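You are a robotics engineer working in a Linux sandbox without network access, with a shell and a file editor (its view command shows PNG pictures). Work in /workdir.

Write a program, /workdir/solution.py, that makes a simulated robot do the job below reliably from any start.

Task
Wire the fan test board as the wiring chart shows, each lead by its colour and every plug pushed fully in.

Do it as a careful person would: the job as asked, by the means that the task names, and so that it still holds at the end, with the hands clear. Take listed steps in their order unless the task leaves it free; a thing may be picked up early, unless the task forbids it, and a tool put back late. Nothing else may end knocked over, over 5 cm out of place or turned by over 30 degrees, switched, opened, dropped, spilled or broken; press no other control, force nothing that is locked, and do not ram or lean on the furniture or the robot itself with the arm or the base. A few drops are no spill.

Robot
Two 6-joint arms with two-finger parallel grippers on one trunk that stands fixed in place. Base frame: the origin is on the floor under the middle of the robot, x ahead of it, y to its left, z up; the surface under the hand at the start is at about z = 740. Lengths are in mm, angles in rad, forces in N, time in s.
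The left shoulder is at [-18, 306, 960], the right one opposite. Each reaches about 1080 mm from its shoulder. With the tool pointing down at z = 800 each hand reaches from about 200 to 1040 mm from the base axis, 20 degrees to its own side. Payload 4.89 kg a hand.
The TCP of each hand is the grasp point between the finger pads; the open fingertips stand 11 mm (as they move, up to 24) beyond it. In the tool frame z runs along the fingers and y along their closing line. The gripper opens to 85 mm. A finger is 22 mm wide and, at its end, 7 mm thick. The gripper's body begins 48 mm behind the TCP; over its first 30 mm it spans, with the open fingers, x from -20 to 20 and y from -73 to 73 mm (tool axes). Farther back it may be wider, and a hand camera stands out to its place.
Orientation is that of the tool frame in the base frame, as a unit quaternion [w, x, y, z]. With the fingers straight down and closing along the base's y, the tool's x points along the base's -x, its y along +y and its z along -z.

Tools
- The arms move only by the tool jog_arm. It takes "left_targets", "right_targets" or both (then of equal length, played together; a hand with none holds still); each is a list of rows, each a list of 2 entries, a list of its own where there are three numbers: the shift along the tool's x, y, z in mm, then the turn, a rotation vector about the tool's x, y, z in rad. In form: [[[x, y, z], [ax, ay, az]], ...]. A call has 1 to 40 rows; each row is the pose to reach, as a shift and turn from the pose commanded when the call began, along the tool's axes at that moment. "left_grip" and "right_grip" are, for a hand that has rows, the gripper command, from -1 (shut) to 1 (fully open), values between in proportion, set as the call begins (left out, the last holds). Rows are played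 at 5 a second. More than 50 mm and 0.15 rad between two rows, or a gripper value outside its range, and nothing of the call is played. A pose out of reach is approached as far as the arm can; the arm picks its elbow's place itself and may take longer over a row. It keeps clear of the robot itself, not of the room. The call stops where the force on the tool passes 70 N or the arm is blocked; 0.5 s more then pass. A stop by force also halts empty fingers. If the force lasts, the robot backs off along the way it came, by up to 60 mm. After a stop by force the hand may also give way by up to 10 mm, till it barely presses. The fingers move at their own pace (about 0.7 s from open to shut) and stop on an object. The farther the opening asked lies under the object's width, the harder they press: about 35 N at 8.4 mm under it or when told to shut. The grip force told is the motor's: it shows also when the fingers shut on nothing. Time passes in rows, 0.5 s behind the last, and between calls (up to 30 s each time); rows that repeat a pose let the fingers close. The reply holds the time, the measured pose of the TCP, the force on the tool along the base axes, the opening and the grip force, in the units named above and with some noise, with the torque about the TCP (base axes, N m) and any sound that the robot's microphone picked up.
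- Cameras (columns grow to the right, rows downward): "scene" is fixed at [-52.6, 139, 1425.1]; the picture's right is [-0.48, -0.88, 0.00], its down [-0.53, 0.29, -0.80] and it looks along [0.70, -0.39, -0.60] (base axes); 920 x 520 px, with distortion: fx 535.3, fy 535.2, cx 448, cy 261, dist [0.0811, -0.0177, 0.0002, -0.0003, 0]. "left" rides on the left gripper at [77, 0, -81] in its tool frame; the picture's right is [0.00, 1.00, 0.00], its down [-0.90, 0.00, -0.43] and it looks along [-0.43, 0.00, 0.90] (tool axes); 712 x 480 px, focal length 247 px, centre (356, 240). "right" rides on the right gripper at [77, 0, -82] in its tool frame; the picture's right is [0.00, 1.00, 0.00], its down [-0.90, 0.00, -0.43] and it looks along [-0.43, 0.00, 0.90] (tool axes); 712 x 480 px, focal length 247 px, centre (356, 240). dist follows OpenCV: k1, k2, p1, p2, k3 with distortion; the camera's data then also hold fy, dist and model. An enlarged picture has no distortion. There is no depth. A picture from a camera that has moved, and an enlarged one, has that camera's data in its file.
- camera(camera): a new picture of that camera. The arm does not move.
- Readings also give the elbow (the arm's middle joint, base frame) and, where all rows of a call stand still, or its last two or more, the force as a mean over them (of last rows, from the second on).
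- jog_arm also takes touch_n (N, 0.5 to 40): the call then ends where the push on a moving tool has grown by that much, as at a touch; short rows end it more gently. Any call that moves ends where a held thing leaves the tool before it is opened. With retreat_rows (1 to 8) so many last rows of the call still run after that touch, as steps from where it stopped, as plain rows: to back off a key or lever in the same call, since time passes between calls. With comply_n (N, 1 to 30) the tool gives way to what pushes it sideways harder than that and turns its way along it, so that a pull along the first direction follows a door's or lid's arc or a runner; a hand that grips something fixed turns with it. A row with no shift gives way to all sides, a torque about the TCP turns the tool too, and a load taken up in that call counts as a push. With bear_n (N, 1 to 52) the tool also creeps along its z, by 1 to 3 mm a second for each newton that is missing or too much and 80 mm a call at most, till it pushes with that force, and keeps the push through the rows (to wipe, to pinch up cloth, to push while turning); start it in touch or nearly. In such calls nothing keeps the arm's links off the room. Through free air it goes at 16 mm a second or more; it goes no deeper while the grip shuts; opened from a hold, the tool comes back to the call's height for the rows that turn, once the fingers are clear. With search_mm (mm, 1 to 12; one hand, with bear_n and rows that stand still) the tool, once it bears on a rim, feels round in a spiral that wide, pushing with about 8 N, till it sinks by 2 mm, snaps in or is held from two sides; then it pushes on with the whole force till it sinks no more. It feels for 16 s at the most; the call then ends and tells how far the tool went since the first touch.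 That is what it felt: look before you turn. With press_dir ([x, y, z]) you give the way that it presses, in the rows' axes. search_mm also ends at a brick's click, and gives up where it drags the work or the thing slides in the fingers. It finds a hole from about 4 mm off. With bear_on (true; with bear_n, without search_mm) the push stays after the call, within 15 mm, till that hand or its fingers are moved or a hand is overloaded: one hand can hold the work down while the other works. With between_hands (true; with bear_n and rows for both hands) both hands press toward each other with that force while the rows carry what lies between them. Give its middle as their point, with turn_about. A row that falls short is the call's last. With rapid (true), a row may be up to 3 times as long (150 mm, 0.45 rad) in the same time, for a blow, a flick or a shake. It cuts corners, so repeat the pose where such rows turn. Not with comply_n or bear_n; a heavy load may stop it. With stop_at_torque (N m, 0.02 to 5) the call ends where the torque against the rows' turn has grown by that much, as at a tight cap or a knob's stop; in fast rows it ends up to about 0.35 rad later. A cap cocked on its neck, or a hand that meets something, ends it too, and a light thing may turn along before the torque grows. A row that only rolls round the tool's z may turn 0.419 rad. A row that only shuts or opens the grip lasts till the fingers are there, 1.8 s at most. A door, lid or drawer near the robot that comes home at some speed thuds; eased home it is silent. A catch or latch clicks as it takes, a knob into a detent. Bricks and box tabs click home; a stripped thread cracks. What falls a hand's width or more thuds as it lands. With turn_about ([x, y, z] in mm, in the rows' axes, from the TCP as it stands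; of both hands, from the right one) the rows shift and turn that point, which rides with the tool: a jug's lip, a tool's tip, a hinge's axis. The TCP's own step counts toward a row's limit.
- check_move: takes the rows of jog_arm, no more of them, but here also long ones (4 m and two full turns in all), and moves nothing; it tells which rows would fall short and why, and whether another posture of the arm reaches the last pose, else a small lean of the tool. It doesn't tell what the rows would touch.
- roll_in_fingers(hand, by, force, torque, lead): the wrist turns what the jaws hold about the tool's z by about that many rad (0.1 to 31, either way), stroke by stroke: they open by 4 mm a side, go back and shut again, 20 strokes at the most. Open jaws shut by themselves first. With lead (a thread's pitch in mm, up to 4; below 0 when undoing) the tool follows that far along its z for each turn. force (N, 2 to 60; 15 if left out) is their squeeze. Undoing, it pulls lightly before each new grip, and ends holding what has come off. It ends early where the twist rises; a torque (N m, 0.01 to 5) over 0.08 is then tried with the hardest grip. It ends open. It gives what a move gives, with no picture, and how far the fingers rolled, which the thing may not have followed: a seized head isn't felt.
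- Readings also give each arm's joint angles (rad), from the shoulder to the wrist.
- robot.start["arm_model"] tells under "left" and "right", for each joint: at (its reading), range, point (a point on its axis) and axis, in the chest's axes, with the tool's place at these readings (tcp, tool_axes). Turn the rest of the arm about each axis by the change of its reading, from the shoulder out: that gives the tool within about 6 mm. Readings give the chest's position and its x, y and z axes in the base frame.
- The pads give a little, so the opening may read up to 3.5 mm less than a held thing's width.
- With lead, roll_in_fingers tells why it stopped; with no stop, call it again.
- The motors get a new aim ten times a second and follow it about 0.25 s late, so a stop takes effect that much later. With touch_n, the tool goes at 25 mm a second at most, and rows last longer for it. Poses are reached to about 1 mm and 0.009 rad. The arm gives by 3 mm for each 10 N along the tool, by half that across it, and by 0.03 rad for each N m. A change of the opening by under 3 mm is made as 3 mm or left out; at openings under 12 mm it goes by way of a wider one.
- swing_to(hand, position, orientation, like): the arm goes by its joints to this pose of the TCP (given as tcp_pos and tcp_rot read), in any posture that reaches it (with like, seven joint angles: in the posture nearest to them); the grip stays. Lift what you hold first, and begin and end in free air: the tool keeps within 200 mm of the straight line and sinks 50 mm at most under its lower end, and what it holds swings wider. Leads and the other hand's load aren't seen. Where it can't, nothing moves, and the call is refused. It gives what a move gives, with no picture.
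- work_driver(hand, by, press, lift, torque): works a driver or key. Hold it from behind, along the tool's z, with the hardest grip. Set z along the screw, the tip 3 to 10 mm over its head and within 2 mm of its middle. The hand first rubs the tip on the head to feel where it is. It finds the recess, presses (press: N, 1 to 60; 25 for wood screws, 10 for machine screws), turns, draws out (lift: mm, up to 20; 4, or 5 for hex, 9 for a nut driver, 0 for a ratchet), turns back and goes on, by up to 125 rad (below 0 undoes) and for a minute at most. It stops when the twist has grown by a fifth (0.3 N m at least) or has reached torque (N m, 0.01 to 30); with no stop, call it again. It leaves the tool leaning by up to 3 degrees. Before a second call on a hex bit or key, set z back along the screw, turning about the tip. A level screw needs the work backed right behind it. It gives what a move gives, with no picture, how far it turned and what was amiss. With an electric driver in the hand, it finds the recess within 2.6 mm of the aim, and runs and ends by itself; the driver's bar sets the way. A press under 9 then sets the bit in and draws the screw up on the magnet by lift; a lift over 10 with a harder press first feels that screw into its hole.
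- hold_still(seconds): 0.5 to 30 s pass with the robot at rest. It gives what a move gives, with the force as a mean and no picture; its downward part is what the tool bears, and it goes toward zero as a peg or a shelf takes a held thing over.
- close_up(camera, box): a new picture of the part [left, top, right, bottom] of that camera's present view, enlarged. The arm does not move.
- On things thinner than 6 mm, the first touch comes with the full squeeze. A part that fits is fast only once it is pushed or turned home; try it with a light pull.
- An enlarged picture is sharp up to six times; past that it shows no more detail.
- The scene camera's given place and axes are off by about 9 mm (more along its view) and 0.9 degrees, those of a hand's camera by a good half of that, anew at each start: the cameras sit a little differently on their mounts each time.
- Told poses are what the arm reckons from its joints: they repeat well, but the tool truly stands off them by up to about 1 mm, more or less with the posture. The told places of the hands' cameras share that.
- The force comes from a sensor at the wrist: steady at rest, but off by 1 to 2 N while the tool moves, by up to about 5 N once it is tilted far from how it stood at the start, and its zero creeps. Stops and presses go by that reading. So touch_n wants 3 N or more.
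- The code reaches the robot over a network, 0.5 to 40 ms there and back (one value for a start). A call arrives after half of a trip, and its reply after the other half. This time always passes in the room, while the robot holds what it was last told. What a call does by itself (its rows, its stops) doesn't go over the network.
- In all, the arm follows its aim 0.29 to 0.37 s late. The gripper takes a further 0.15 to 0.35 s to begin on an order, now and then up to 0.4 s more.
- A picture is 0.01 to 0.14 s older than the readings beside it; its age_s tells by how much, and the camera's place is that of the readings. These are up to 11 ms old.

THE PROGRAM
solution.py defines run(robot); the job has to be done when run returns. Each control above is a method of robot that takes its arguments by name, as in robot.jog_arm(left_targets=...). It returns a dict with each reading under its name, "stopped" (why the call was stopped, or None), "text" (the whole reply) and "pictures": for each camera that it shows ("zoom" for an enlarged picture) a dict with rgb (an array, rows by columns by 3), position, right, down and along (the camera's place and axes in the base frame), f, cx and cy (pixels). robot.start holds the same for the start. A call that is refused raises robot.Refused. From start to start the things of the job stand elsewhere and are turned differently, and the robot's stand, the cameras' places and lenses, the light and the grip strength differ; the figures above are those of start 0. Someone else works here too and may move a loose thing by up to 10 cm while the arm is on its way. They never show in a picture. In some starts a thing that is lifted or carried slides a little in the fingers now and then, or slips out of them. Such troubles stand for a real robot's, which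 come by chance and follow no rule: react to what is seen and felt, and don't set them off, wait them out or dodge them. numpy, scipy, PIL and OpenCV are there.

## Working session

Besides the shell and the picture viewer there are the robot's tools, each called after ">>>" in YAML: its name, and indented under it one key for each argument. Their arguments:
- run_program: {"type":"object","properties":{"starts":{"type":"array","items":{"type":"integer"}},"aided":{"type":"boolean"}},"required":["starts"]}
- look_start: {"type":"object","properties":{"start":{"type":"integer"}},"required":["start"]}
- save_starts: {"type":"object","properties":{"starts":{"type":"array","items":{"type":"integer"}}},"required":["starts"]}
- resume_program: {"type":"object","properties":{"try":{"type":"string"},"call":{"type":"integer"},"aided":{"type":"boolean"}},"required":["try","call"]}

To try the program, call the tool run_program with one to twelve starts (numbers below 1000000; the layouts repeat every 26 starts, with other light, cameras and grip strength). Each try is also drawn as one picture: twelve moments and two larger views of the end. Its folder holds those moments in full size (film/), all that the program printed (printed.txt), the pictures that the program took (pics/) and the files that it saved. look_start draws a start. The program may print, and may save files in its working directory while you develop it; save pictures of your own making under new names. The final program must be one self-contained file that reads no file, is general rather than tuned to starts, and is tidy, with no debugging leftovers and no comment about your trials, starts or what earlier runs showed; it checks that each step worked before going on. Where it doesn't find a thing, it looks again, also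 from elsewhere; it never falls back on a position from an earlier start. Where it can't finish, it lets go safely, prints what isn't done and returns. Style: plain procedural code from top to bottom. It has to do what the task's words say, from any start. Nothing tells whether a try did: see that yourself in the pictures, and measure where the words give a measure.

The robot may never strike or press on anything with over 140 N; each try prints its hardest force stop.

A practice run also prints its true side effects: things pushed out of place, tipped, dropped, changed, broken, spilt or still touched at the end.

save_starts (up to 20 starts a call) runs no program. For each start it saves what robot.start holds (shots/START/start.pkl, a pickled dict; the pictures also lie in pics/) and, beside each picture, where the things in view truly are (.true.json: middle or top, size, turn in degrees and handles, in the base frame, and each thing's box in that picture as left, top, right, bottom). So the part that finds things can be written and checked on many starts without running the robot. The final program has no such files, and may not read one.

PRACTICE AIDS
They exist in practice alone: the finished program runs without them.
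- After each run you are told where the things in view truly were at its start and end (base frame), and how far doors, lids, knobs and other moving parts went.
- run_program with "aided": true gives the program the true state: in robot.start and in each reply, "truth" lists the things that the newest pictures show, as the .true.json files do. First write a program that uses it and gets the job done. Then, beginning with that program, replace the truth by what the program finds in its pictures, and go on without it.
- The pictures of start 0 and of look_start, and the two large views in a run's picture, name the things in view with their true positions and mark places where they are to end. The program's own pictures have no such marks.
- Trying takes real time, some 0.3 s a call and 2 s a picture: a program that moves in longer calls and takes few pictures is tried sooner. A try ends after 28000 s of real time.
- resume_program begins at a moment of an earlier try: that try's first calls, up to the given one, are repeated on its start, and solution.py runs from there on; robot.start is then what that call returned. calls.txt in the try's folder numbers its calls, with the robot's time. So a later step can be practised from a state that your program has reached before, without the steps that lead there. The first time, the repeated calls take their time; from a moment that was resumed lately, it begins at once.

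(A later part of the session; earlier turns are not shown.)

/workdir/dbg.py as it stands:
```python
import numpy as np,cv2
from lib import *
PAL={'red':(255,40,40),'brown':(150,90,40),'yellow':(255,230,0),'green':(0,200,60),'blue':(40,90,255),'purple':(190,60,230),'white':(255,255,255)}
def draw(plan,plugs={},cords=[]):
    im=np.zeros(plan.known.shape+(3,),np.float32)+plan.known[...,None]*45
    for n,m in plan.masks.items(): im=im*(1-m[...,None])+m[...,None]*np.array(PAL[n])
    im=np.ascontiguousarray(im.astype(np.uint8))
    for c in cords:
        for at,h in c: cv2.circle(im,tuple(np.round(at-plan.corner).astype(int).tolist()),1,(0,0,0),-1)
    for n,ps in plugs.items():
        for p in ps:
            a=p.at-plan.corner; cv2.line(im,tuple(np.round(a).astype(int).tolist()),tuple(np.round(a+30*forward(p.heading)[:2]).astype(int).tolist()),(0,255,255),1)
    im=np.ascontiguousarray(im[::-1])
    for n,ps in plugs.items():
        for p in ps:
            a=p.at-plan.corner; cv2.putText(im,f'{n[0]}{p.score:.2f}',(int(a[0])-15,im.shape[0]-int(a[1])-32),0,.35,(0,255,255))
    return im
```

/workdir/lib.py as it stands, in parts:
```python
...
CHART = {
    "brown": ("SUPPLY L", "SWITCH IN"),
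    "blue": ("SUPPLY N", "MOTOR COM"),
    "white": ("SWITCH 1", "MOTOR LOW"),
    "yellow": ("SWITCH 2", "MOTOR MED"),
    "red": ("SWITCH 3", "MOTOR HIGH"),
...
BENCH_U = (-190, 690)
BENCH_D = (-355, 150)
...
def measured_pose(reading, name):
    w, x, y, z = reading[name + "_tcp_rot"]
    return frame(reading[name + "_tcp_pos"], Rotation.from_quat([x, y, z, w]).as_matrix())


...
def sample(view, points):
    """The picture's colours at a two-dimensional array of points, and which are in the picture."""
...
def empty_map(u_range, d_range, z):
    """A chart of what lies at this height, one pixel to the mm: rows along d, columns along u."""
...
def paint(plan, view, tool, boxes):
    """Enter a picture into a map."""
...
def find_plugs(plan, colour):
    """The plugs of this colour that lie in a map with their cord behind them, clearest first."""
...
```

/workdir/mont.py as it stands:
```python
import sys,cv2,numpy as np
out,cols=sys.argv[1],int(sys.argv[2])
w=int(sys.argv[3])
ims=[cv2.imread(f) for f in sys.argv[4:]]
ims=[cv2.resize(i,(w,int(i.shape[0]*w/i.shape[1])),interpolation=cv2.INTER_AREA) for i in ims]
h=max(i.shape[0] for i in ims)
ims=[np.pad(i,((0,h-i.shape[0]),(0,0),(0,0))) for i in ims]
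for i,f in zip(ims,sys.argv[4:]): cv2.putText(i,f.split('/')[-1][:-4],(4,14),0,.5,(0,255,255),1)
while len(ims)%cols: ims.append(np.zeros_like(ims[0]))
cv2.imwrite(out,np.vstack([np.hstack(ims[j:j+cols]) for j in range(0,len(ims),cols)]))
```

```bash
cd /workdir; wc -l runs/010*/log.txt; sed -n 1,75p runs/010_start6/log.txt | cut -c1-330
```

```text
  532 runs/010_start2/log.txt
  297 runs/010_start6/log.txt
  829 total
  16.4 ARM left True [927.7, 536.0, 740.0] [4.5, 3.1, -6.7]
  18.5 survey w 1 2
  18.5 ADVANCE brown
  18.5  plugs ['(175.5 -91.1 h4 s0.96)', '(127.6 -94.6 h4 s0.95)']
  22.2  closer [178.0, -116.0] w 3
  22.2  seen (175.0 -91.8 h4 s0.96)
  22.2  plug_in left SUPPLY L tilt 0.35 roll 0 open 24 cost 0.00
  26.6    mv l ok {'touch_n': 3.5} at [175.2, -102.5, 27.4] to [175.8, -103.1, 27.1] F [1.6, 0.1, 0.9] op 24.8 
  28.3    mv l ok {'opening': 0} at [175.3, -102.6, 27.4] to  F [1.2, -0.5, 0.9] op 12.1 
  35.1    mv l ok {'touch_n': 9.0} at [157.6, -44.4, 73.7] to [158.0, -44.7, 73.5] F [1.2, -0.3, 1.3] op 12.1 
  36.6    mv l STOP {'touch_n': 4} at [157.8, -38.1, 73.2] to [157.6, -20.4, 73.7] F [1.1, -0.3, 0.2] op 12.1 stopped in row 5 (left hand): the force on the tool changed by as much as was asked; the commanded pose now lies on the row's line, as far along as the tool got
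  40.1    mv l STOP {'bear_n': 28} at [158.2, -24.0, 74.4] to  F [1.6, -3.2, 0.8] op 12.1 the left tool went since the first touch: [9.1, -8.7, 0.9] | heard: snap | stopped in row 10 (left hand): it sank and bears again, or is held from two sides; the commanded pose is now the measured one
  40.1   push True delta [0.6, 20.4, 0.7]
  42.9  SEATED SUPPLY L
  45.0 survey w 4 5
  45.0 ADVANCE brown
  45.0  plugs ['(127.2 -94.0 h2 s0.94)']
  48.0  closer [128.0, -119.0] w 6
  48.0  seen (126.4 -95.0 h0 s0.95)
  48.0  plug_in left SWITCH IN tilt 0.35 roll 0 open 24 cost 0.00
  52.2    mv l ok {'touch_n': 3.5} at [126.6, -106.1, 26.4] to [126.6, -106.4, 27.1] F [1.1, -0.5, 0.2] op 22.8 
  54.2    mv l ok {'opening': 0} at [126.6, -106.1, 26.5] to  F [0.9, -0.6, 0.9] op 12.1 
  61.2    mv l ok {'touch_n': 9.0} at [102.0, -44.7, 72.3] to [102.0, -45.1, 72.5] F [0.9, -0.9, 1.0] op 12.1 
  62.7    mv l STOP {'touch_n': 4} at [102.3, -38.8, 72.2] to [102.0, -20.7, 72.3] F [0.8, 0.4, 0.3] op 12.1 stopped in row 5 (left hand): the force on the tool changed by as much as was asked; the commanded pose now lies on the row's line, as far along as the tool got
  66.8    mv l STOP {'bear_n': 28} at [102.4, -24.8, 73.8] to  F [1.3, -2.7, 0.6] op 12.1 the left tool went since the first touch: [7.6, -7.3, 1.2] | heard: snap | stopped in row 10 (left hand): it sank and bears again, or is held from two sides; the commanded pose is now the measured one
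  66.8   push True delta [0.4, 19.9, 1.5]
  69.4  SEATED SWITCH IN
  71.6 survey w 7 8
  71.6 ADVANCE blue
  71.6  plugs ['(431.3 -160.0 h15 s0.93)', '(477.0 -145.9 h15 s0.90)']
  75.6  closer [484.0, -170.0] w 9
  75.6  seen (476.0 -145.3 h15 s0.97)
  75.6  plug_in left MOTOR COM tilt 0.35 roll 0 open 24 cost 0.08
  80.5    mv l ok {'touch_n': 3.5} at [479.0, -156.4, 26.7] to [479.1, -156.2, 27.1] F [1.6, -0.4, 0.9] op 22.8 
  82.5    mv l ok {'opening': 0} at [479.4, -156.7, 27.0] to  F [1.6, 0.2, 0.3] op 12.1 
  97.3    mv l ok {'touch_n': 9.0} at [248.8, -45.5, 72.7] to [248.0, -45.9, 73.1] F [0.8, 0.4, 0.8] op 12.1 
  99.0    mv l STOP {'touch_n': 4} at [249.0, -34.8, 73.1] to [248.8, -21.5, 72.7] F [1.1, 1.3, -0.3] op 12.1 stopped in row 6 (left hand): the force on the tool changed by as much as was asked; the commanded pose now lies on the row's line, as far along as the tool got
 105.0    mv l STOP {'bear_n': 28} at [248.5, -23.8, 74.3] to  F [0.0, -1.1, 1.0] op 12.1 the left tool went since the first touch: [5.7, -5.6, 1.0] | heard: snap | stopped in row 10 (left hand): it sank and bears again, or is held from two sides; the commanded pose is now the measured one
 105.0   push True delta [-0.2, 21.7, 1.6]
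 107.8  SEATED MOTOR COM
 109.8 survey w 10 11
 109.8 ADVANCE blue
 109.8  plugs ['(432.8 -139.1 h-70 s0.96)']
 113.0  closer [409.0, -147.0] w 12
 113.0  seen (431.8 -138.8 h-71 s0.97)
 113.0  plug_in left SUPPLY N tilt 0.35 roll 0 open 24 cost 0.00
 119.1    mv l ok {'touch_n': 3.5} at [420.4, -142.0, 27.0] to [421.0, -142.3, 27.1] F [-1.1, -0.9, 0.6] op 22.8 
 120.9    mv l ok {'opening': 0} at [420.4, -142.0, 27.0] to  F [-1.1, -0.9, 0.7] op 12.1 
 135.3    mv l ok {'touch_n': 9.0} at [191.8, -45.8, 72.6] to [192.0, -45.8, 73.0] F [1.1, 0.2, 1.0] op 12.1 
 136.6    mv l STOP {'touch_n': 4} at [191.4, -40.3, 73.4] to [191.8, -21.8, 72.6] F [1.6, -0.9, 0.2] op 12.1 stopped in row 4 (left hand): the force on the tool changed by as much as was asked; the commanded pose now lies on the row's line, as far along as the tool got
 139.7    mv l STOP {'bear_n': 28} at [192.2, -33.4, 73.9] to  F [0.7, -1.7, 1.5] op 12.1 the left tool went since the first touch: [4.0, -4.3, 0.5] | stopped in row 10 (left hand): it sank and bears again, or is held from two sides; the commanded pose is now the measured one
 149.9    mv l STOP {'bear_n': 45} at [191.8, -14.8, 71.7] to  F [2.5, -4.6, 0.9] op 12.1 the left tool went since the first touch: [13.2, -12.9, -2.4] | heard: snap | stopped in row 10 (left hand): it sank and bears again, or is held from two sides; the commanded pose is now the measured one
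 149.9   push True delta [0.1, 31.0, -0.9]
 153.1  SEATED SUPPLY N
 155.3 survey w 13 14
 155.3 ADVANCE purple
 155.3  plugs ['(508.1 -66.4 h10 s0.94)', '(555.3 -57.0 h10 s0.93)']
 159.8  closer [560.0, -82.0] w 15
 159.8  seen (553.8 -56.0 h10 s0.97)
 159.8  plug_in left CAPACITOR A tilt 0.35 roll 0 open 24 cost 0.00
 164.7    mv l STOP {'touch_n': 3.5} at [555.9, -67.1, 26.4] to [556.0, -67.2, 27.1] F [1.6, -0.1, 0.8] op 22.8 stopped in row 7 (left hand): the force on the tool changed by as much as was asked; the commanded pose now lies on the row's line, as far along as the tool got
 167.3    mv l ok {'opening': 0} at [555.8, -67.1, 27.2] to  F [1.7, 1.0, 0.4] op 12.1 
 175.3    mv l ok {'touch_n': 9.0} at [474.0, -44.5, 73.9] to [474.0, -45.1, 73.3] F [1.3, -0.1, 1.1] op 12.1 
 176.9    mv l STOP {'touch_n': 4} at [474.3, -35.9, 73.3] to [474.0, -20.5, 73.9] F [2.4, -0.7, 0.2] op 12.1 stopped in row 5 (left hand): the force on the tool changed by as much as was asked; the commanded pose now lies on the row's line, as far along as the tool got
 182.2    mv l STOP {'bear_n': 28} at [474.7, -22.4, 74.5] to  F [1.8, -1.6, 0.3] op 12.1 the left tool went since the first touch: [4.6, -4.9, 0.9] | heard: snap | stopped in row 10 (left hand): it sank and bears again, or is held from two sides; the commanded pose is now the measured one
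 182.2   push True delta [0.8, 22.1, 0.6]
 185.0  SEATED CAPACITOR A
 187.4 survey w 16 17
 187.4 ADVANCE purple
 187.4  plugs ['(507.6 -40.4 h-42 s0.79)']
 189.2 survey w 18 19
 189.2 ADVANCE purple
 189.2  plugs ['(507.6 -40.4 h-42 s0.78)']
 191.1 survey w 20 21
 191.1 ADVANCE purple
```

View /workdir/runs/010_start6/film.png

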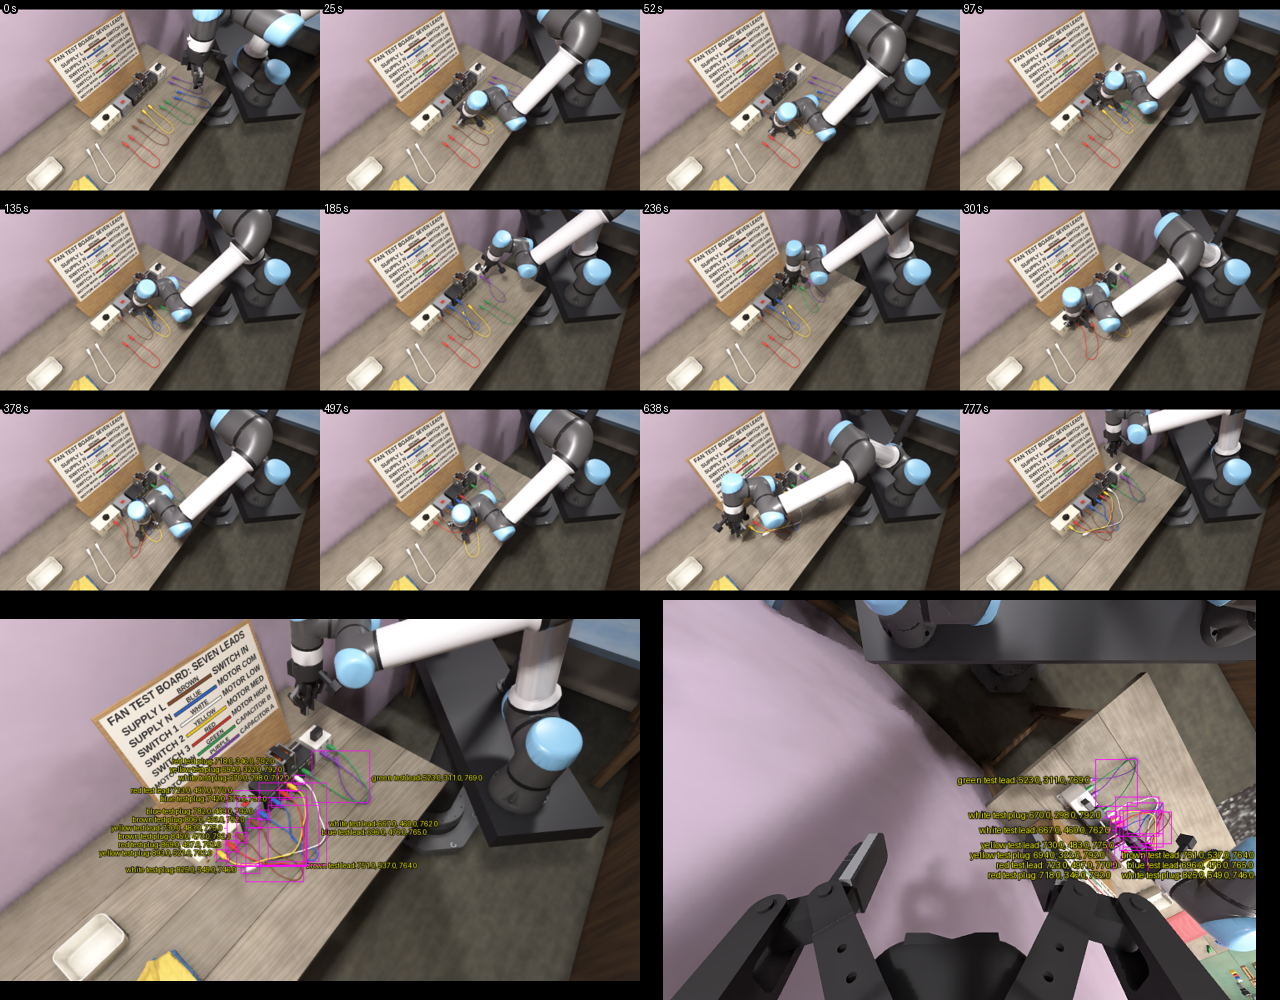

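```bash
cd /workdir && cat > lg.py <<'E'
import sys,re
f=sys.argv[1]; a=float(sys.argv[2]) if len(sys.argv)>2 else 0; b=float(sys.argv[3]) if len(sys.argv)>3 else 1e9
full=len(sys.argv)>4
for l in open(f'runs/{f}/log.txt'):
    try: t=float(l[:7])
    except: print(l.rstrip()); continue
    if not a<=t<=b: continue
    l=l.rstrip()
    if 'survey' in l and not full: sv=l.split()[-1]; continue
    if ' mv ' in l:
        if not full:
            if ' ok ' in l and "'opening': 0" not in l: continue
            if "'opening': 0" in l and re.search(r'op 1[12]\.',l): continue
            if "'touch_n': 4}" in l or 'snap' in l: continue
        l=re.sub(r'stopped in row \d+ \(\w+ hand\): ','',l)
        l=l.replace('the force on the tool changed by as much as was asked','TOUCH').replace('; the commanded pose now lies on the row\'s line, as far along as the tool got','').replace('; the commanded pose is now the measured one','').replace('it sank and bears again, or is held from two sides','SANK').replace(' tool went since the first touch','')
        l=re.sub(r"[{}']",'',l)
    elif not full and (' closer' in l or ' plugs [' in l and l.count('(')>0 or 'SEATED' in l): continue
    if 'ADVANCE' in l and not full: l+=' w'+sv
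    print(re.sub(r' +',' ',l)[:230])
E
python lg.py 010_start6 200
```

```text
 202.2 seen (323.8 -134.8 h0 s0.96)
 202.2 plug_in left MOTOR MAIN tilt 0.35 roll 0 open 24 cost 0.00
 226.3 mv l STOP bear_n: 28 at [384.7, -25.2, 74.7] to F [1.0, -1.8, 1.2] op 12.1 the left: [6.4, -6.4, 1.8] | SANK
 236.1 push True delta [0.9, 32.5, 0.7]
 241.7 ADVANCE green w32
 245.1 seen (431.5 -46.2 h-9 s0.95)
 245.1 plug_in left CAPACITOR B tilt 0.35 roll 0 open 24 cost 0.00
 265.5 push True delta [0.8, 21.6, 1.8]
 270.9 ADVANCE red w35
 275.0 seen (22.8 -122.6 h0 s0.97)
 275.0 plug_in left SWITCH 3 tilt 0.35 roll 0 open 24 cost 0.00
 300.8 push True delta [0.4, 23.9, 3.0]
 306.5 ADVANCE red w38
 309.8 seen (128.3 -77.4 h-30 s0.95)
 309.8 plug_in left MOTOR HIGH tilt 0.35 roll 0 open 24 cost 0.01
 315.2 mv l STOP touch_n: 3.5 at [121.9, -87.8, 30.8] to [122.5, -87.1, 27.1] F [1.2, -0.5, 0.0] op 22.8 TOUCH
 329.3 mv l STOP touch_n: 9.0 at [282.2, -49.3, 80.5] to [282.0, -46.0, 78.2] F [1.1, -5.2, 0.0] op 12.1 TOUCH
 331.4 mv l STOP touch_n: 9.0 at [255.3, -53.6, 84.5] to [122.0, -87.7, 104.1] F [1.1, -0.8, 0.0] op 0.0 TOUCH
 342.0 FAILED MOTOR HIGH
 344.7 ADVANCE red w41
 348.0 seen (277.7 -44.4 h-47 s0.92)
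 348.0 TOW left red (277.7 -44.4 h-47 s0.92)
 354.1 mv l STOP touch_n: 3.5 at [151.2, -199.1, 25.4] to [152.7, -198.7, 23.8] F [0.4, -0.1, 2.5] op 18.0 TOUCH
 356.7 mv l ok opening: 0 at [151.2, -198.8, 26.2] to F [0.5, -0.1, 1.0] op 2.7
 367.9 towed True
 370.9 ADVANCE red w44
 373.6 seen (205.8 -146.9 h-74 s0.95)
 373.6 plug_in left MOTOR HIGH tilt 0.35 roll 0 open 24 cost 0.00
 402.0 mv l STOP bear_n: 28 at [282.4, -33.1, 74.8] to F [2.6, -3.3, 0.8] op 12.1 the left: [2.3, -2.1, -0.5] | SANK
 411.3 push True delta [1.1, 30.3, -2.1]
 416.5 ADVANCE yellow w47
 420.6 seen (278.6 -77.0 h-33 s0.77)
 420.6 TOW left yellow (278.6 -77.0 h-33 s0.77)
 426.1 mv l STOP touch_n: 3.5 at [230.7, -152.2, 25.2] to [231.5, -153.5, 23.8] F [0.5, -0.2, 1.1] op 18.0 TOUCH
 428.9 mv l ok opening: 0 at [231.0, -153.1, 26.4] to F [0.4, -0.1, 0.5] op 2.7
 437.4 towed True
 439.6 ADVANCE yellow w50
 454.9 seen (192.2 -75.1 h-4 s0.78)
 454.9 unconfirmed 0 None
 457.6 seen (192.5 -75.4 h-4 s0.78)
 457.6 TOW left yellow (192.5 -75.4 h-4 s0.78)
 462.8 mv l STOP touch_n: 3.5 at [176.9, -213.6, 25.2] to [176.7, -214.1, 23.8] F [0.9, -0.6, 1.4] op 17.7 TOUCH
 465.3 mv l ok opening: 0 at [176.9, -213.8, 26.4] to F [0.4, -1.2, 1.0] op 2.4
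 475.0 towed True
 477.4 ADVANCE yellow w57
 494.1 seen (162.4 -107.6 h-36 s0.92)
 494.1 plug_in left SWITCH 2 tilt 0.35 roll 0 open 24 cost 0.00
 526.1 mv l STOP bear_n: 28 at [34.5, -33.6, 74.9] to F [1.0, -2.7, -0.2] op 12.1 the left: [1.2, -1.2, 0.5] | SANK
 536.0 push True delta [0.4, 28.8, -1.2]
 541.6 ADVANCE yellow w63
 544.5 seen (251.7 -147.5 h-51 s0.93)
 544.5 plug_in left MOTOR MED tilt 0.35 roll 0 open 24 cost 0.00
 568.3 push True delta [0.7, 21.2, 1.3]
 572.9 ADVANCE white w66
 578.0 seen (-72.3 -14.7 h-14 s0.96)
 578.0 plug_in left MOTOR LOW tilt 0.35 roll 0 open 24 cost 0.40
 618.5 mv l STOP bear_n: 28 at [350.3, -21.5, 74.5] to F [1.1, -1.4, 0.6] op 12.1 the left: [6.5, -6.1, 1.8] | SANK
 628.4 push True delta [-1.2, 32.0, 0.4]
 633.4 ADVANCE white w69
 654.5 seen None
 656.9 ADVANCE white w77
 677.7 seen None
 680.1 ADVANCE white w85
 700.7 seen None
 703.1 ADVANCE white w93
 723.7 seen None
 726.4 ADVANCE white w101
 747.0 seen None
 749.5 ADVANCE white w109
 770.7 seen None
 776.6 INSPECT w 118 {'SUPPLY L': '-0.8 -2.1 0.72', 'SWITCH IN': '-0.3 -7.5 0.78', 'SWITCH 1': None, 'SWITCH 2': '-0.2 -6.7 0.77', 'SWITCH 3': '-0.0 -9.0 0.81', 'SUPPLY N': '-0.6 -0.1 0.70', 'MOTOR COM': '-1.1 -5.1 0.76', 'MOTOR L
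 776.6 END cpu 58.467456547
```

```bash
cd /workdir && python lg.py 010_start2 0 900 | grep -v "seen (" | cut -c1-170 | head -120
```

```text
 18.6 ARM right True [934.3, -274.6, 740.4] [-0.6, -5.0, -5.9]
 20.8 ADVANCE brown w2
 24.4 plug_in right SUPPLY L tilt 0.35 roll 0 open 24 cost 0.08
 49.5 push True delta [1.2, 22.0, 2.5]
 54.7 ADVANCE brown w5
 58.0 plug_in right SWITCH IN tilt 0.35 roll 0 open 24 cost 0.12
 77.5 mv r STOP bear_n: 28 at [102.7, -28.3, 75.1] to F [-0.4, -2.1, -0.3] op 11.9 the right: [-0.3, -5.9, 1.6] | SANK
 85.1 mv r STOP bear_n: 45 at [102.2, -27.4, 75.3] to F [-0.8, -2.5, -0.6] op 11.9 the right: [0.2, -1.3, 0.2] | SANK
 85.1 push False delta [0.7, 18.8, 2.3]
 97.4 FAILED SWITCH IN
 100.1 ADVANCE brown w8
 103.4 plug_in right SWITCH IN tilt 0.35 roll 0 open 24 cost 0.09
 122.9 mv r STOP bear_n: 28 at [102.4, -27.8, 74.7] to F [-0.6, -2.4, 0.4] op 11.9 the right: [0.1, -6.2, 1.7] | SANK
 130.6 mv r STOP bear_n: 45 at [102.0, -26.6, 74.9] to F [0.0, -1.8, 0.6] op 11.9 the right: [0.2, -1.2, 0.2] | SANK
 130.6 push False delta [-0.5, 18.1, 2.6]
 142.7 FAILED SWITCH IN
 145.5 ADVANCE brown w11
 148.8 plug_in right SWITCH IN tilt 0.35 roll 0 open 24 cost 0.09
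 170.2 mv r STOP bear_n: 28 at [102.7, -27.3, 74.8] to F [-0.6, -0.7, 0.8] op 11.9 the right: [-0.3, -7.4, 2.0] | SANK
 177.7 mv r STOP bear_n: 45 at [102.1, -26.4, 74.8] to F [-0.3, -3.6, 1.2] op 11.9 the right: [0.5, -1.1, -0.1] | SANK
 177.7 push False delta [0.4, 18.2, 2.4]
 189.7 FAILED SWITCH IN
 192.4 ADVANCE brown w14
 195.5 plug_in right SWITCH IN tilt 0.35 roll 0 open 24 cost 0.05
 218.4 mv r STOP bear_n: 28 at [102.9, -27.0, 75.1] to F [0.2, -1.9, -0.1] op 11.9 the right: [-0.6, -7.2, 1.8] | SANK
 225.9 mv r STOP bear_n: 45 at [102.5, -25.6, 74.5] to F [0.4, -4.9, -0.2] op 11.9 the right: [0.4, -1.2, 0.0] | SANK
 225.9 push False delta [0.1, 18.7, 2.3]
 237.9 FAILED SWITCH IN
 240.6 ADVANCE brown w17
 243.9 plug_in right SWITCH IN tilt 0.35 roll 0 open 24 cost 0.07
 267.7 mv r STOP bear_n: 28 at [103.1, -26.3, 75.2] to F [0.9, -1.0, 1.3] op 11.9 the right: [-1.0, -7.6, 1.7] | SANK
 275.3 mv r STOP bear_n: 45 at [102.9, -25.2, 75.1] to F [0.3, -3.2, -1.1] op 11.9 the right: [0.2, -1.2, 0.0] | SANK
 275.3 push False delta [0.8, 19.0, 1.5]
 287.1 FAILED SWITCH IN
 289.8 ADVANCE brown w20
 293.1 plug_in right SWITCH IN tilt 0.35 roll 0 open 24 cost 0.06
 312.6 mv r STOP bear_n: 28 at [102.8, -26.9, 74.6] to F [-0.5, -2.5, 0.3] op 11.9 the right: [-0.4, -5.8, 1.4] | SANK
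 320.3 mv r STOP bear_n: 45 at [102.7, -25.6, 75.0] to F [-0.3, -1.6, 0.1] op 11.9 the right: [0.1, -1.3, 0.1] | SANK
 320.3 push False delta [0.4, 18.4, 1.5]
 332.1 FAILED SWITCH IN
 334.8 ADVANCE blue w23
 339.0 plug_in right MOTOR COM tilt 0.35 roll 0 open 24 cost 0.00
 370.1 push True delta [0.5, 21.1, 0.6]
 374.9 ADVANCE blue w26
 378.2 plug_in right SUPPLY N tilt 0.35 roll 0 open 24 cost 0.01
 415.9 mv r STOP bear_n: 28 at [192.0, -30.1, 74.5] to F [0.0, -1.2, -0.2] op 11.9 the right: [-0.2, -1.9, 0.7] | SANK
 422.9 mv r STOP bear_n: 45 at [191.3, -28.9, 74.7] to F [0.7, -3.9, -0.9] op 11.9 the right: [0.7, -1.0, 0.0] | SANK
 422.9 push False delta [-0.6, 16.7, 0.9]
 442.2 FAILED SUPPLY N
 445.1 ADVANCE blue w29
 448.7 plug_in right SUPPLY N tilt 0.35 roll 0 open 24 cost 0.00
 480.3 mv r STOP bear_n: 28 at [192.3, -30.2, 74.6] to F [-0.3, -0.9, 0.7] op 11.9 the right: [-0.2, -4.0, 0.3] | SANK
 492.4 mv r STOP bear_n: 45 at [192.3, -23.7, 74.5] to F [0.5, -2.7, -0.4] op 11.9 the right: [0.1, -6.5, -0.2] | SANK
 492.4 push False delta [0.5, 21.9, 1.0]
 512.0 FAILED SUPPLY N
 515.1 ADVANCE blue w32
 518.4 plug_in right SUPPLY N tilt 0.35 roll 0 open 24 cost 0.28
 528.7 mv r ok opening: 0 at [264.7, -195.1, 26.5] to F [1.1, 0.9, 0.3] op 2.4
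 531.8 FAILED SUPPLY N
 537.5 ADVANCE blue w35
 541.0 plug_in right SUPPLY N tilt 0.35 roll 0 open 24 cost 0.00
 594.0 push True delta [0.6, 25.1, -1.7]
 599.7 ADVANCE purple w38
 604.4 plug_in right CAPACITOR A tilt 0.5 roll 0 open 24 cost 0.38
 661.8 push False delta [-2.2, 17.1, -0.5]
 679.4 FAILED CAPACITOR A
 682.7 ADVANCE purple w41
 686.9 plug_in right MOTOR AUX tilt 0.35 roll 0 open 24 cost 0.00
 714.8 mv r STOP bear_n: 28 at [417.7, -27.8, 75.2] to F [0.8, -0.7, -0.5] op 11.9 the right: [0.3, -7.1, 1.7] | SANK
 722.2 mv r STOP bear_n: 45 at [417.5, -26.3, 75.4] to F [3.0, -0.9, -0.2] op 11.9 the right: [0.3, -1.6, 0.1] | SANK
 722.2 push False delta [-0.3, 19.9, 1.7]
 740.0 FAILED MOTOR AUX
 743.1 ADVANCE purple w44
 747.3 plug_in right CAPACITOR A tilt 0.35 roll 0 open 24 cost 0.12
 779.5 mv r STOP bear_n: 28 at [474.1, -25.5, 75.0] to F [1.6, -0.6, 0.4] op 11.9 the right: [-0.1, -5.0, 1.5] | SANK
 788.0 push True delta [0.3, 29.7, 1.0]
 793.4 ADVANCE purple w47
 797.2 plug_in right MOTOR AUX tilt 0.35 roll 0 open 24 cost 0.00
 827.8 push True delta [0.4, 20.8, 0.9]
 833.1 ADVANCE green w50
 836.4 plug_in right MOTOR MAIN tilt 0.35 roll 0 open 24 cost 0.62
 868.5 mv r STOP bear_n: 28 at [384.2, -25.9, 74.7] to F [1.4, -0.2, -0.1] op 11.9 the right: [-0.1, -5.1, 1.9] | SANK
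 876.0 mv r STOP bear_n: 45 at [384.1, -24.7, 74.4] to F [0.7, -1.8, -0.5] op 11.9 the right: [0.1, -1.3, 0.0] | SANK
 876.0 push False delta [-0.6, 19.4, 2.0]
 890.3 FAILED MOTOR MAIN
 892.6 ADVANCE green w53
 895.9 plug_in right MOTOR MAIN tilt 0.35 roll 0 open 24 cost 0.28
```

```bash
cd /workdir && sed -n 25,48p runs/010_start2/calls.txt | cut -c1-150; cat > exp1.py <<'E'

def run(robot):
    r=robot.start
    T=measured_pose(r,'right'); R=T[:3,:3]
    def plug():
        z=robot.close_up(camera='right',box=[296,270,416,350])
        return [(t['centre'],t['yaw'],t['tilt']) for t in z['truth'] if t['name']=='brown test plug' and t['centre'][0]>810]
    print(r['right_tcp_pos'],plug())
    step=(R.T@[0,-1.5,0]).tolist()
    for k in range(26):
        r=robot.jog_arm(right_targets=[[step,[0,0,0]]]*2)
        print(1.5*(k+1),r['right_tcp_pos'],r['right_contact_force'],r['right_torque'],'SNAP' if 'snap' in r['text'] else '',r['stopped'] or '', plug() if k%3==2 else '')
        if abs(r['right_contact_force'][1])>55: break
E
cat lib.py exp1.py > solution.py
```

```text
25 39.4 s jog_arm
26 41.2 s jog_arm
27 49.5 s jog_arm
28 51.1 s jog_arm
29 52.4 s jog_arm
30 52.4 s check_move
31 54.7 s jog_arm
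32 54.7 s close_up
33 55.0 s close_up
34 55.8 s check_move
35 58.0 s jog_arm
36 58.0 s close_up
37 58.5 s check_move
38 61.4 s jog_arm
39 63.5 s jog_arm
40 65.6 s jog_arm
41 72.7 s jog_arm
42 74.5 s jog_arm
43 77.5 s jog_arm
44 85.1 s jog_arm
45 87.6 s jog_arm
46 90.2 s jog_arm
47 92.7 s jog_arm
48 94.4 s jog_arm
```

>>> resume_program:
  try: "010_start2"
  call: 41
  aided: true

```text
start 2: the program ran to its end; ended at 101 s after 35 calls; force stops 0; side effects: board brown lead a is still touched; picture: runs/011_start2/film.png
truly, at the start (base frame, mm): brown test lead middle [741.0, -42.0, 743.0]; brown test plug middle [785.0, -154.0, 746.0], turned -170.0 degrees; brown test plug middle [738.0, -163.0, 746.0], turned -170.0 degrees; blue test lead middle [443.0, -53.0, 743.0]; blue test plug middle [512.0, -153.0, 746.0], turned -157.0 degrees; blue test plug middle [468.0, -172.0, 746.0], turned -157.0 degrees; white test lead middle [998.0, -109.0, 743.0]; white test plug middle [1019.0, -228.0, 746.0], turned 179.0 degrees; white test plug middle [971.0, -227.0, 746.0], turned 179.0 degrees; yellow test lead middle [672.0, -84.0, 743.0]; yellow test plug middle [692.0, -203.0, 746.0], turned 178.0 degrees; yellow test plug middle [644.0, -201.0, 746.0], turned 178.0 degrees; red test lead middle [830.0, 6.0, 743.0]; red test plug middle [906.0, -87.0, 746.0], turned -152.0 degrees; red test plug middle [864.0, -110.0, 746.0], turned -152.0 degrees; green test lead middle [586.0, -41.0, 743.0]
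truly, at the end (base frame, mm): brown test lead middle [802.0, -148.0, 769.0]; brown test plug middle [832.0, -263.0, 793.0], turned -180.0 degrees; brown test plug middle [776.0, -263.0, 792.0], turned 180.0 degrees; blue test lead middle [443.0, -53.0, 743.0]; blue test plug middle [512.0, -153.0, 746.0], turned -157.0 degrees; blue test plug middle [468.0, -172.0, 746.0], turned -157.0 degrees; white test lead middle [998.0, -109.0, 743.0]; white test plug middle [1019.0, -228.0, 746.0], turned 179.0 degrees; white test plug middle [971.0, -227.0, 746.0], turned 179.0 degrees; yellow test lead middle [672.0, -84.0, 743.0]; yellow test plug middle [692.0, -203.0, 746.0], turned 178.0 degrees; yellow test plug middle [644.0, -201.0, 746.0], turned 178.0 degrees; red test lead middle [830.0, 6.0, 743.0]; red test plug middle [906.0, -87.0, 746.0], turned -152.0 degrees; red test plug middle [864.0, -110.0, 746.0], turned -152.0 degrees; green test lead middle [586.0, -41.0, 743.0]
[832.7, -228.2, 813.5] [([832.0, -242.0, 792.0], -180.0, 90)]
1.5 [832.4, -229.6, 813.6] [-1.0, -0.4, 0.6] [0.07, -0.15, 0.05]   
3.0 [832.4, -231.7, 813.4] [-0.2, -0.3, 1.0] [0.08, -0.05, 0.01]   
4.5 [832.8, -232.7, 813.4] [0.6, -0.4, 0.6] [0.06, 0.06, -0.03]   [([833.0, -247.0, 792.0], -180.0, 90)]
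6.0 [832.4, -234.1, 813.6] [0.2, -0.1, 0.7] [0.05, 0.01, -0.01]   
7.5 [832.6, -236.3, 813.4] [-0.1, -0.1, 0.3] [0.01, -0.04, 0.01]   
9.0 [832.3, -237.6, 813.6] [-0.1, -0.3, 0.3] [0.04, -0.01, -0.01]   [([832.0, -252.0, 792.0], -180.0, 90)]
10.5 [832.2, -238.0, 813.8] [-1.3, 2.2, 0.2] [0.08, 0.03, -0.06]   
12.0 [832.2, -238.8, 813.7] [-0.9, 4.0, 0.4] [0.15, 0.01, -0.04]   
13.5 [832.3, -239.3, 814.0] [-2.0, 5.5, 0.4] [0.22, 0.02, -0.08]   [([832.0, -253.0, 792.0], -180.0, 90)]
15.0 [832.0, -240.0, 814.0] [0.0, 7.0, -0.1] [0.33, -0.02, 0.01]   
16.5 [832.1, -242.4, 814.0] [-1.1, 5.8, 0.3] [0.23, 0.06, -0.06]   
18.0 [832.0, -242.8, 814.0] [-0.2, 7.5, 0.3] [0.24, -0.02, 0.0]   [([832.0, -257.0, 792.0], -180.0, 89)]
19.5 [832.2, -243.3, 814.1] [-1.3, 9.9, 0.1] [0.3, 0.0, -0.03]   
21.0 [832.1, -243.8, 814.2] [-0.2, 12.5, 0.2] [0.38, -0.06, 0.02]   
22.5 [832.2, -244.4, 814.2] [-1.1, 14.9, 0.0] [0.4, -0.02, -0.03]   [([832.0, -258.0, 792.0], -180.0, 89)]
24.0 [831.9, -244.9, 814.2] [0.2, 17.8, 0.4] [0.54, -0.04, 0.03]   
25.5 [832.0, -245.3, 814.3] [-0.9, 20.2, 0.1] [0.58, -0.03, -0.01]   
27.0 [832.1, -249.1, 814.2] [0.1, 15.9, -0.4] [0.32, 0.0, 0.01] SNAP  [([832.0, -263.0, 792.0], -180.0, 89)]
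28.5 [832.1, -249.2, 814.2] [0.9, 20.3, -0.5] [0.34, -0.07, -0.02]   
30.0 [832.1, -249.2, 814.3] [-0.2, 22.6, -0.7] [0.36, -0.04, -0.08]   
31.5 [832.1, -249.2, 814.3] [1.0, 26.0, -1.0] [0.35, -0.07, -0.1]   [([832.0, -263.0, 792.0], -180.0, 89)]
33.0 [832.1, -249.3, 814.4] [2.1, 29.1, -1.4] [0.44, -0.12, -0.1]   
34.5 [832.0, -249.3, 814.4] [3.0, 32.6, -2.5] [0.43, -0.13, -0.09]   
36.0 [832.0, -249.4, 814.5] [3.2, 37.6, -2.8] [0.5, -0.09, -0.12]   [([832.0, -263.0, 793.0], -180.0, 88)]
37.5 [832.1, -249.4, 814.6] [2.0, 39.3, -2.7] [0.55, -0.07, -0.13]   
39.0 [832.1, -249.5, 814.6] [2.6, 42.3, -3.1] [0.6, -0.12, -0.11]
```

```bash
cd /workdir && python lg.py 010_start2 890 | grep -v "bear_n\|push \|FAILED" | cut -c1-150 | head -90; cat > vw.py <<'E'
import sys,pickle
from dbg import *
def load(run,n):
    v,tool,boxes,z=pickle.load(open(f'runs/{run}/w{n:03d}.pkl','rb'))
    v=SimpleNamespace(**v); v.rgb=cv2.imread(f'runs/{run}/w{n:03d}.jpg')[...,::-1].copy()
    return v,tool,boxes,z
def show(run,ns,ur=BENCH_U,dr=(-355,60),s=1,plugs=True):
    plan=None
    for n in ns:
        v,tool,boxes,z=load(run,n)
        if plan is None: plan=empty_map(BENCH_U,BENCH_D,z); raw=np.zeros(plan.known.shape+(3,),np.uint8)
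        paint(plan,v,tool,boxes); rgb,seen=sample(v,plan.points); raw[seen]=rgb[seen]
    ps={c:find_plugs(plan,c) for c in CHART} if plugs else {}
    im=draw(plan,ps); raw=raw[::-1]
    sl=(slice(BENCH_D[1]-dr[1],BENCH_D[1]-dr[0]),slice(ur[0]-BENCH_U[0],ur[1]-BENCH_U[0]))
    return cv2.resize(np.hstack([raw[sl],im[sl]]),None,fx=s,fy=s),plan,ps
if __name__=='__main__':
    ims=[]
    for a in sys.argv[1:]:
        run,ns=a.split(':'); ims.append(show(run,[int(n) for n in ns.split(',')])[0])
    cv2.imwrite('v/w.png',np.vstack(ims)[...,::-1])
E
python vw.py 010_start6:16,17 010_start6:46,47 010_start6:68,69
```

```text
 892.6 ADVANCE green w53
 895.9 seen (325.0 -114.9 h-5 s0.94)
 895.9 plug_in right MOTOR MAIN tilt 0.35 roll 0 open 24 cost 0.28
 940.4 ADVANCE green w56
 943.5 seen (324.8 -113.5 h-10 s0.94)
 943.5 plug_in right MOTOR MAIN tilt 0.35 roll 0 open 24 cost 0.23
 991.9 ADVANCE green w59
 995.1 seen (323.9 -111.0 h-13 s0.95)
 995.1 plug_in right MOTOR MAIN tilt 0.35 roll 0 open 24 cost 0.17
1040.6 ADVANCE green w62
1043.9 seen (322.8 -107.6 h-14 s0.95)
1043.9 plug_in right MOTOR MAIN tilt 0.35 roll 0 open 24 cost 0.08
1091.4 ADVANCE green w65
1095.0 seen (321.8 -103.7 h-14 s0.95)
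1095.0 plug_in right MOTOR MAIN tilt 0.35 roll 0 open 24 cost 0.09
1157.5 ADVANCE green w68
1161.0 seen (319.4 -101.5 h-14 s0.94)
1161.0 plug_in right MOTOR MAIN tilt 0.35 roll 0 open 24 cost 0.10
1207.6 ADVANCE red w71
1211.5 seen (71.0 -166.4 h27 s0.94)
1211.5 plug_in right MOTOR HIGH tilt 0.35 roll 0 open 24 cost 0.33
1271.8 ADVANCE red w74
1275.9 seen (42.9 -181.8 h45 s0.94)
1275.9 plug_in right SWITCH 3 tilt 0.35 roll 0.15 open 24 cost 0.56
1311.2 ADVANCE red w77
1313.2 ADVANCE red w79
1315.2 ADVANCE red w81
1317.2 ADVANCE red w83
1319.2 ADVANCE red w85
1321.2 ADVANCE yellow w87
1325.2 seen (290.0 -75.4 h0 s0.92)
1325.2 plug_in right MOTOR MED tilt 0.35 roll 0 open 24 cost 0.00
1374.8 ADVANCE yellow w90
1378.6 seen (290.0 -74.3 h4 s0.92)
1378.6 plug_in right MOTOR MED tilt 0.35 roll 0 open 24 cost 0.06
1420.9 ADVANCE yellow w93
1424.6 seen (243.4 -72.2 h11 s0.82)
1424.6 unconfirmed 0 None
1426.9 seen (243.0 -71.5 h13 s0.84)
1426.9 TOW right yellow (243.0 -71.5 h13 s0.84)
1432.0 mv r STOP touch_n: 3.5 at [252.9, -109.3, 24.6] to [252.5, -109.8, 23.8] F [1.0, 0.4, 1.4] op 17.7 TOUCH
1435.0 mv r ok opening: 0 at [253.1, -109.3, 25.6] to F [1.3, 1.2, 0.6] op 3.1
1442.8 towed True
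1444.9 ADVANCE yellow w97
1448.0 seen (214.9 -116.2 h45 s0.82)
1448.0 plug_in right SWITCH 2 tilt 0.35 roll 0.15 open 18 cost 1.09
1483.3 ADVANCE white w100
1489.4 seen (-37.8 -50.1 h0 s0.99)
1489.4 TOW right white (-37.8 -50.1 h0 s0.99)
1494.7 mv r STOP touch_n: 3.5 at [-35.2, -136.1, 25.7] to [-35.6, -137.3, 25.2] F [1.9, 1.7, 0.4] op 22.8 TOUCH
1497.7 mv r ok opening: 0 at [-35.3, -136.0, 26.8] to F [1.8, 1.4, -0.7] op 2.4
1507.9 towed True
1510.4 ADVANCE white w103
1515.9 seen (55.8 -85.4 h-11 s0.86)
1515.9 TOW right white (55.8 -85.4 h-11 s0.86)
1521.5 mv r STOP touch_n: 3.5 at [43.0, -151.4, 26.1] to [42.9, -150.8, 25.2] F [1.5, 1.0, 0.6] op 17.3 TOUCH
1524.3 mv r ok opening: 0 at [43.2, -151.2, 27.1] to F [2.1, 1.1, 0.3] op 2.4
1539.3 towed True
1542.2 ADVANCE white w106
1545.7 seen (183.9 -232.1 h34 s0.97)
1545.7 plug_in right MOTOR LOW tilt 0.35 roll 0 open 24 cost 0.34
1590.4 ADVANCE white w109
1594.3 seen (78.7 -221.9 h99 s0.90)
1594.3 TOW right white (78.7 -221.9 h99 s0.90)
1602.1 mv r STOP touch_n: 3.5 at [127.9, -212.6, 24.4] to [127.4, -213.2, 23.8] F [1.7, 0.8, 0.8] op 17.7 TOUCH
1604.8 mv r ok opening: 0 at [127.9, -212.7, 25.5] to F [1.3, 0.6, 0.3] op 3.1
1614.0 towed True
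1616.5 ADVANCE white w112
1619.4 seen (130.7 -275.4 h72 s0.97)
1619.4 plug_in right SWITCH 1 tilt 0.22 roll 0.15 open 24 cost 0.29
1670.1 INSPECT w 116 {'SUPPLY L': '-0.4 -1.1 0.69', 'SWITCH IN': None, 'SWITCH 1': '0.9 -2.7 0.75', 'SWITCH 2': '-0.1 -2.8 0.69', 'SWITCH 3': '0.2 -0.
1670.1 END cpu 77.219863489
```

View /workdir/v/w.png

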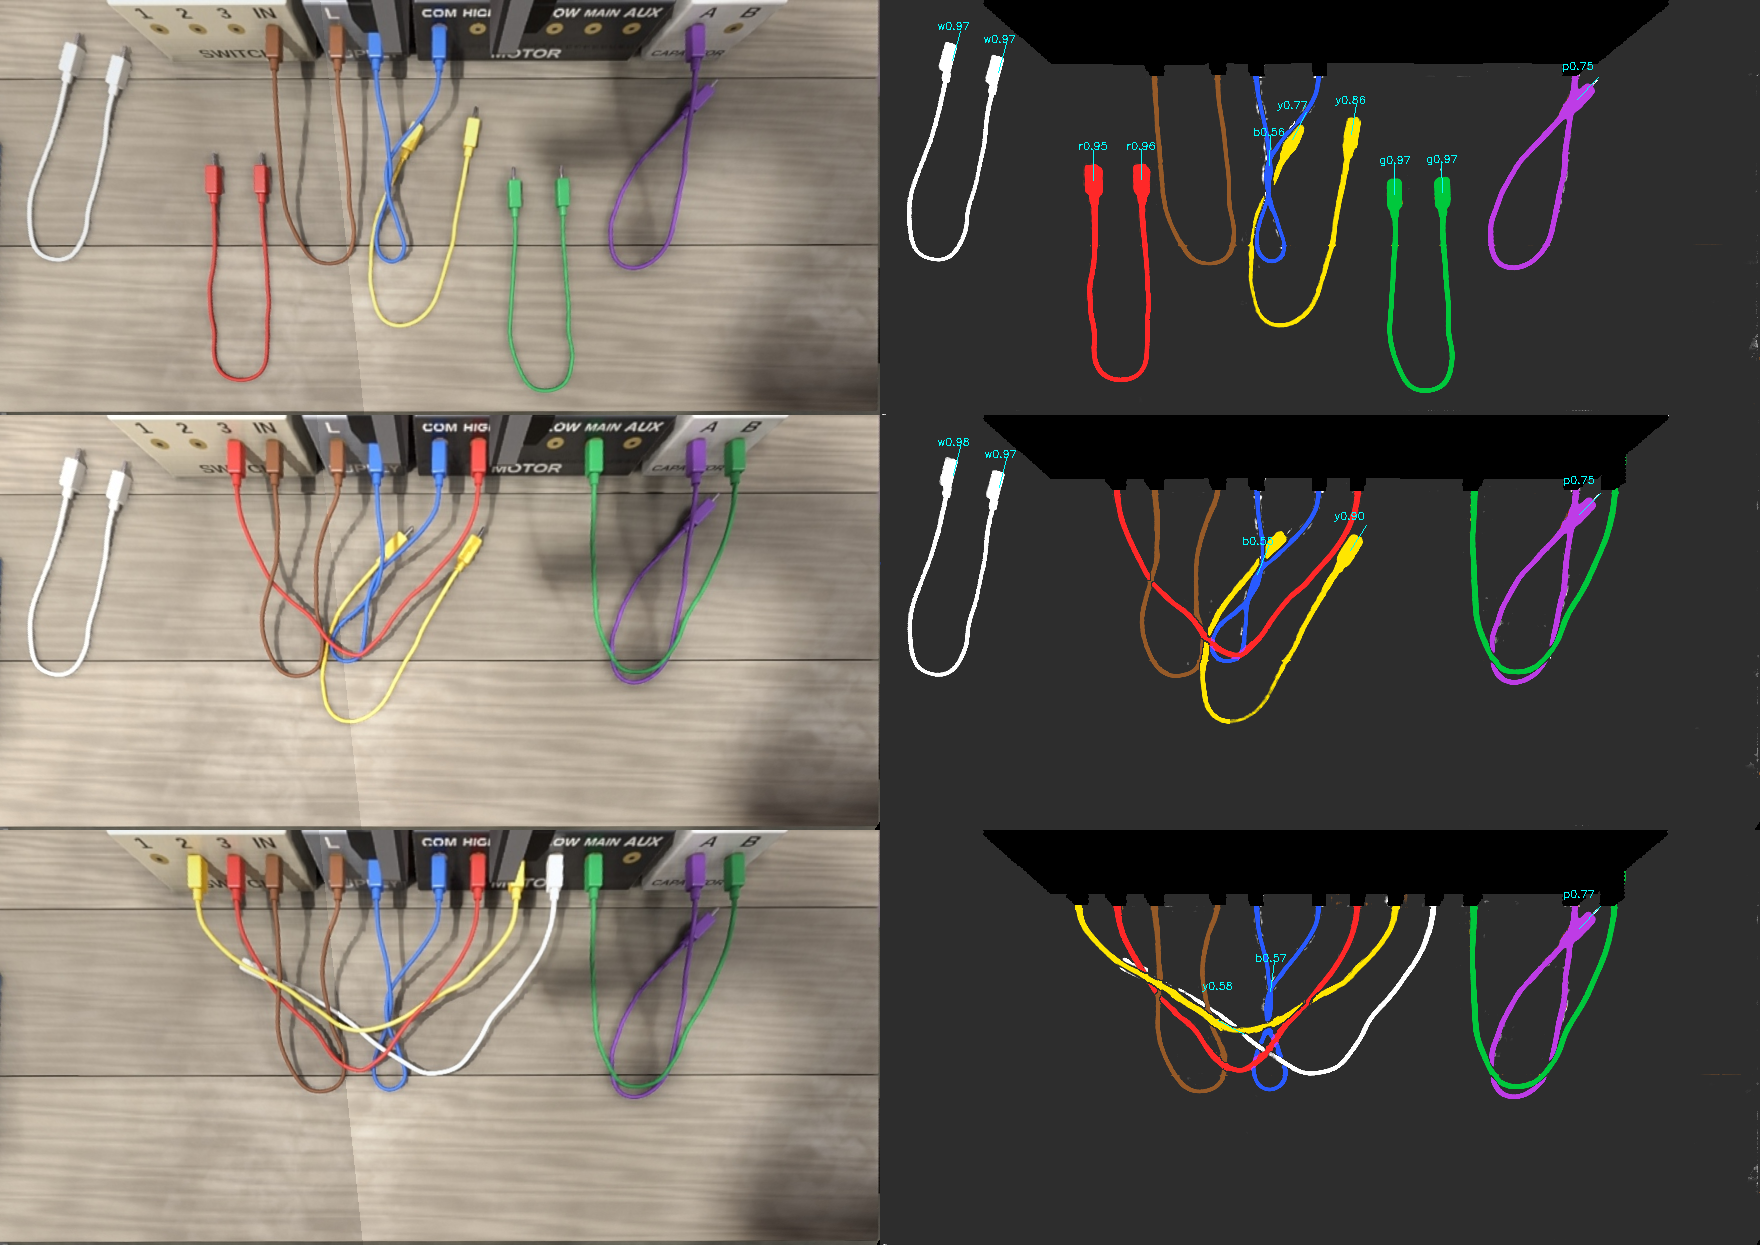

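```bash
cd /workdir && python lg.py 010_start6 306 342 full | cut -c1-170; python lg.py 010_start2 537 596 full | cut -c1-200; python mont.py v/m.png 3 600 runs/010_start6/w039.jpg runs/010_start6/w042.jpg runs/010_start2/w033.jpg runs/010_start2/w114.jpg runs/010_start2/w115.jpg runs/010_start6/w117.jpg
```

```text
 306.5 survey w 37 38
 306.5 ADVANCE red
 306.5 plugs ['(128.9 -76.5 h-29 s0.94)']
 309.8 closer [116.0, -98.0] w 39
 309.8 seen (128.3 -77.4 h-30 s0.95)
 309.8 plug_in left MOTOR HIGH tilt 0.35 roll 0 open 24 cost 0.01
 315.2 mv l STOP touch_n: 3.5 at [121.9, -87.8, 30.8] to [122.5, -87.1, 27.1] F [1.2, -0.5, 0.0] op 22.8 TOUCH
 317.8 mv l ok opening: 0 at [122.0, -87.7, 32.1] to F [0.9, -0.5, 0.4] op 12.1
 329.3 mv l STOP touch_n: 9.0 at [282.2, -49.3, 80.5] to [282.0, -46.0, 78.2] F [1.1, -5.2, 0.0] op 12.1 TOUCH
 331.4 mv l STOP touch_n: 9.0 at [255.3, -53.6, 84.5] to [122.0, -87.7, 104.1] F [1.1, -0.8, 0.0] op 0.0 TOUCH
 337.6 mv l ok touch_n: 9.0 at [122.8, -88.2, 57.7] to [122.0, -87.7, 57.1] F [2.3, 0.1, 0.1] op 0.0
 339.2 mv l ok touch_n: 3.5 at [122.3, -87.5, 34.5] to [122.0, -87.7, 34.1] F [1.5, -0.5, 2.4] op 0.0
 342.0 FAILED MOTOR HIGH
 537.5 survey w 34 35
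 537.5 ADVANCE blue
 537.5 plugs ['(419.1 -103.9 h-55 s0.96)', '(261.2 -198.0 h146 s0.60)']
 541.0 closer [398.0, -118.0] w 36
 541.0 seen (419.7 -104.0 h-55 s0.96)
 541.0 plug_in right SUPPLY N tilt 0.35 roll 0 open 24 cost 0.00
 546.8 mv r ok touch_n: 3.5 at [410.7, -110.2, 28.2] to [410.3, -110.3, 27.1] F [1.1, -0.1, 0.9] op 24.1
 548.7 mv r ok opening: 0 at [410.7, -110.2, 28.2] to F [1.1, -0.1, 1.2] op 11.9
 562.5 mv r ok touch_n: 9.0 at [192.7, -43.8, 75.6] to [192.0, -44.8, 74.3] F [1.1, 1.0, 1.2] op 11.9
 564.2 mv r STOP touch_n: 4 at [192.0, -32.5, 74.8] to [192.7, -19.8, 75.6] F [-1.8, 4.9, 0.2] op 11.9 TOUCH
 581.5 mv r ok bear_n: 28 at [189.3, -30.2, 74.6] to F [14.8, -3.9, 9.4] op 11.9 the right: [3.0, -1.0, -0.4]
 594.0 mv r STOP bear_n: 45 at [193.3, -18.7, 73.9] to F [2.9, -4.0, -0.6] op 11.9 the right: [-3.9, -11.5, -0.8] | heard: snap | SANK
 594.0 push True delta [0.6, 25.1, -1.7]
```

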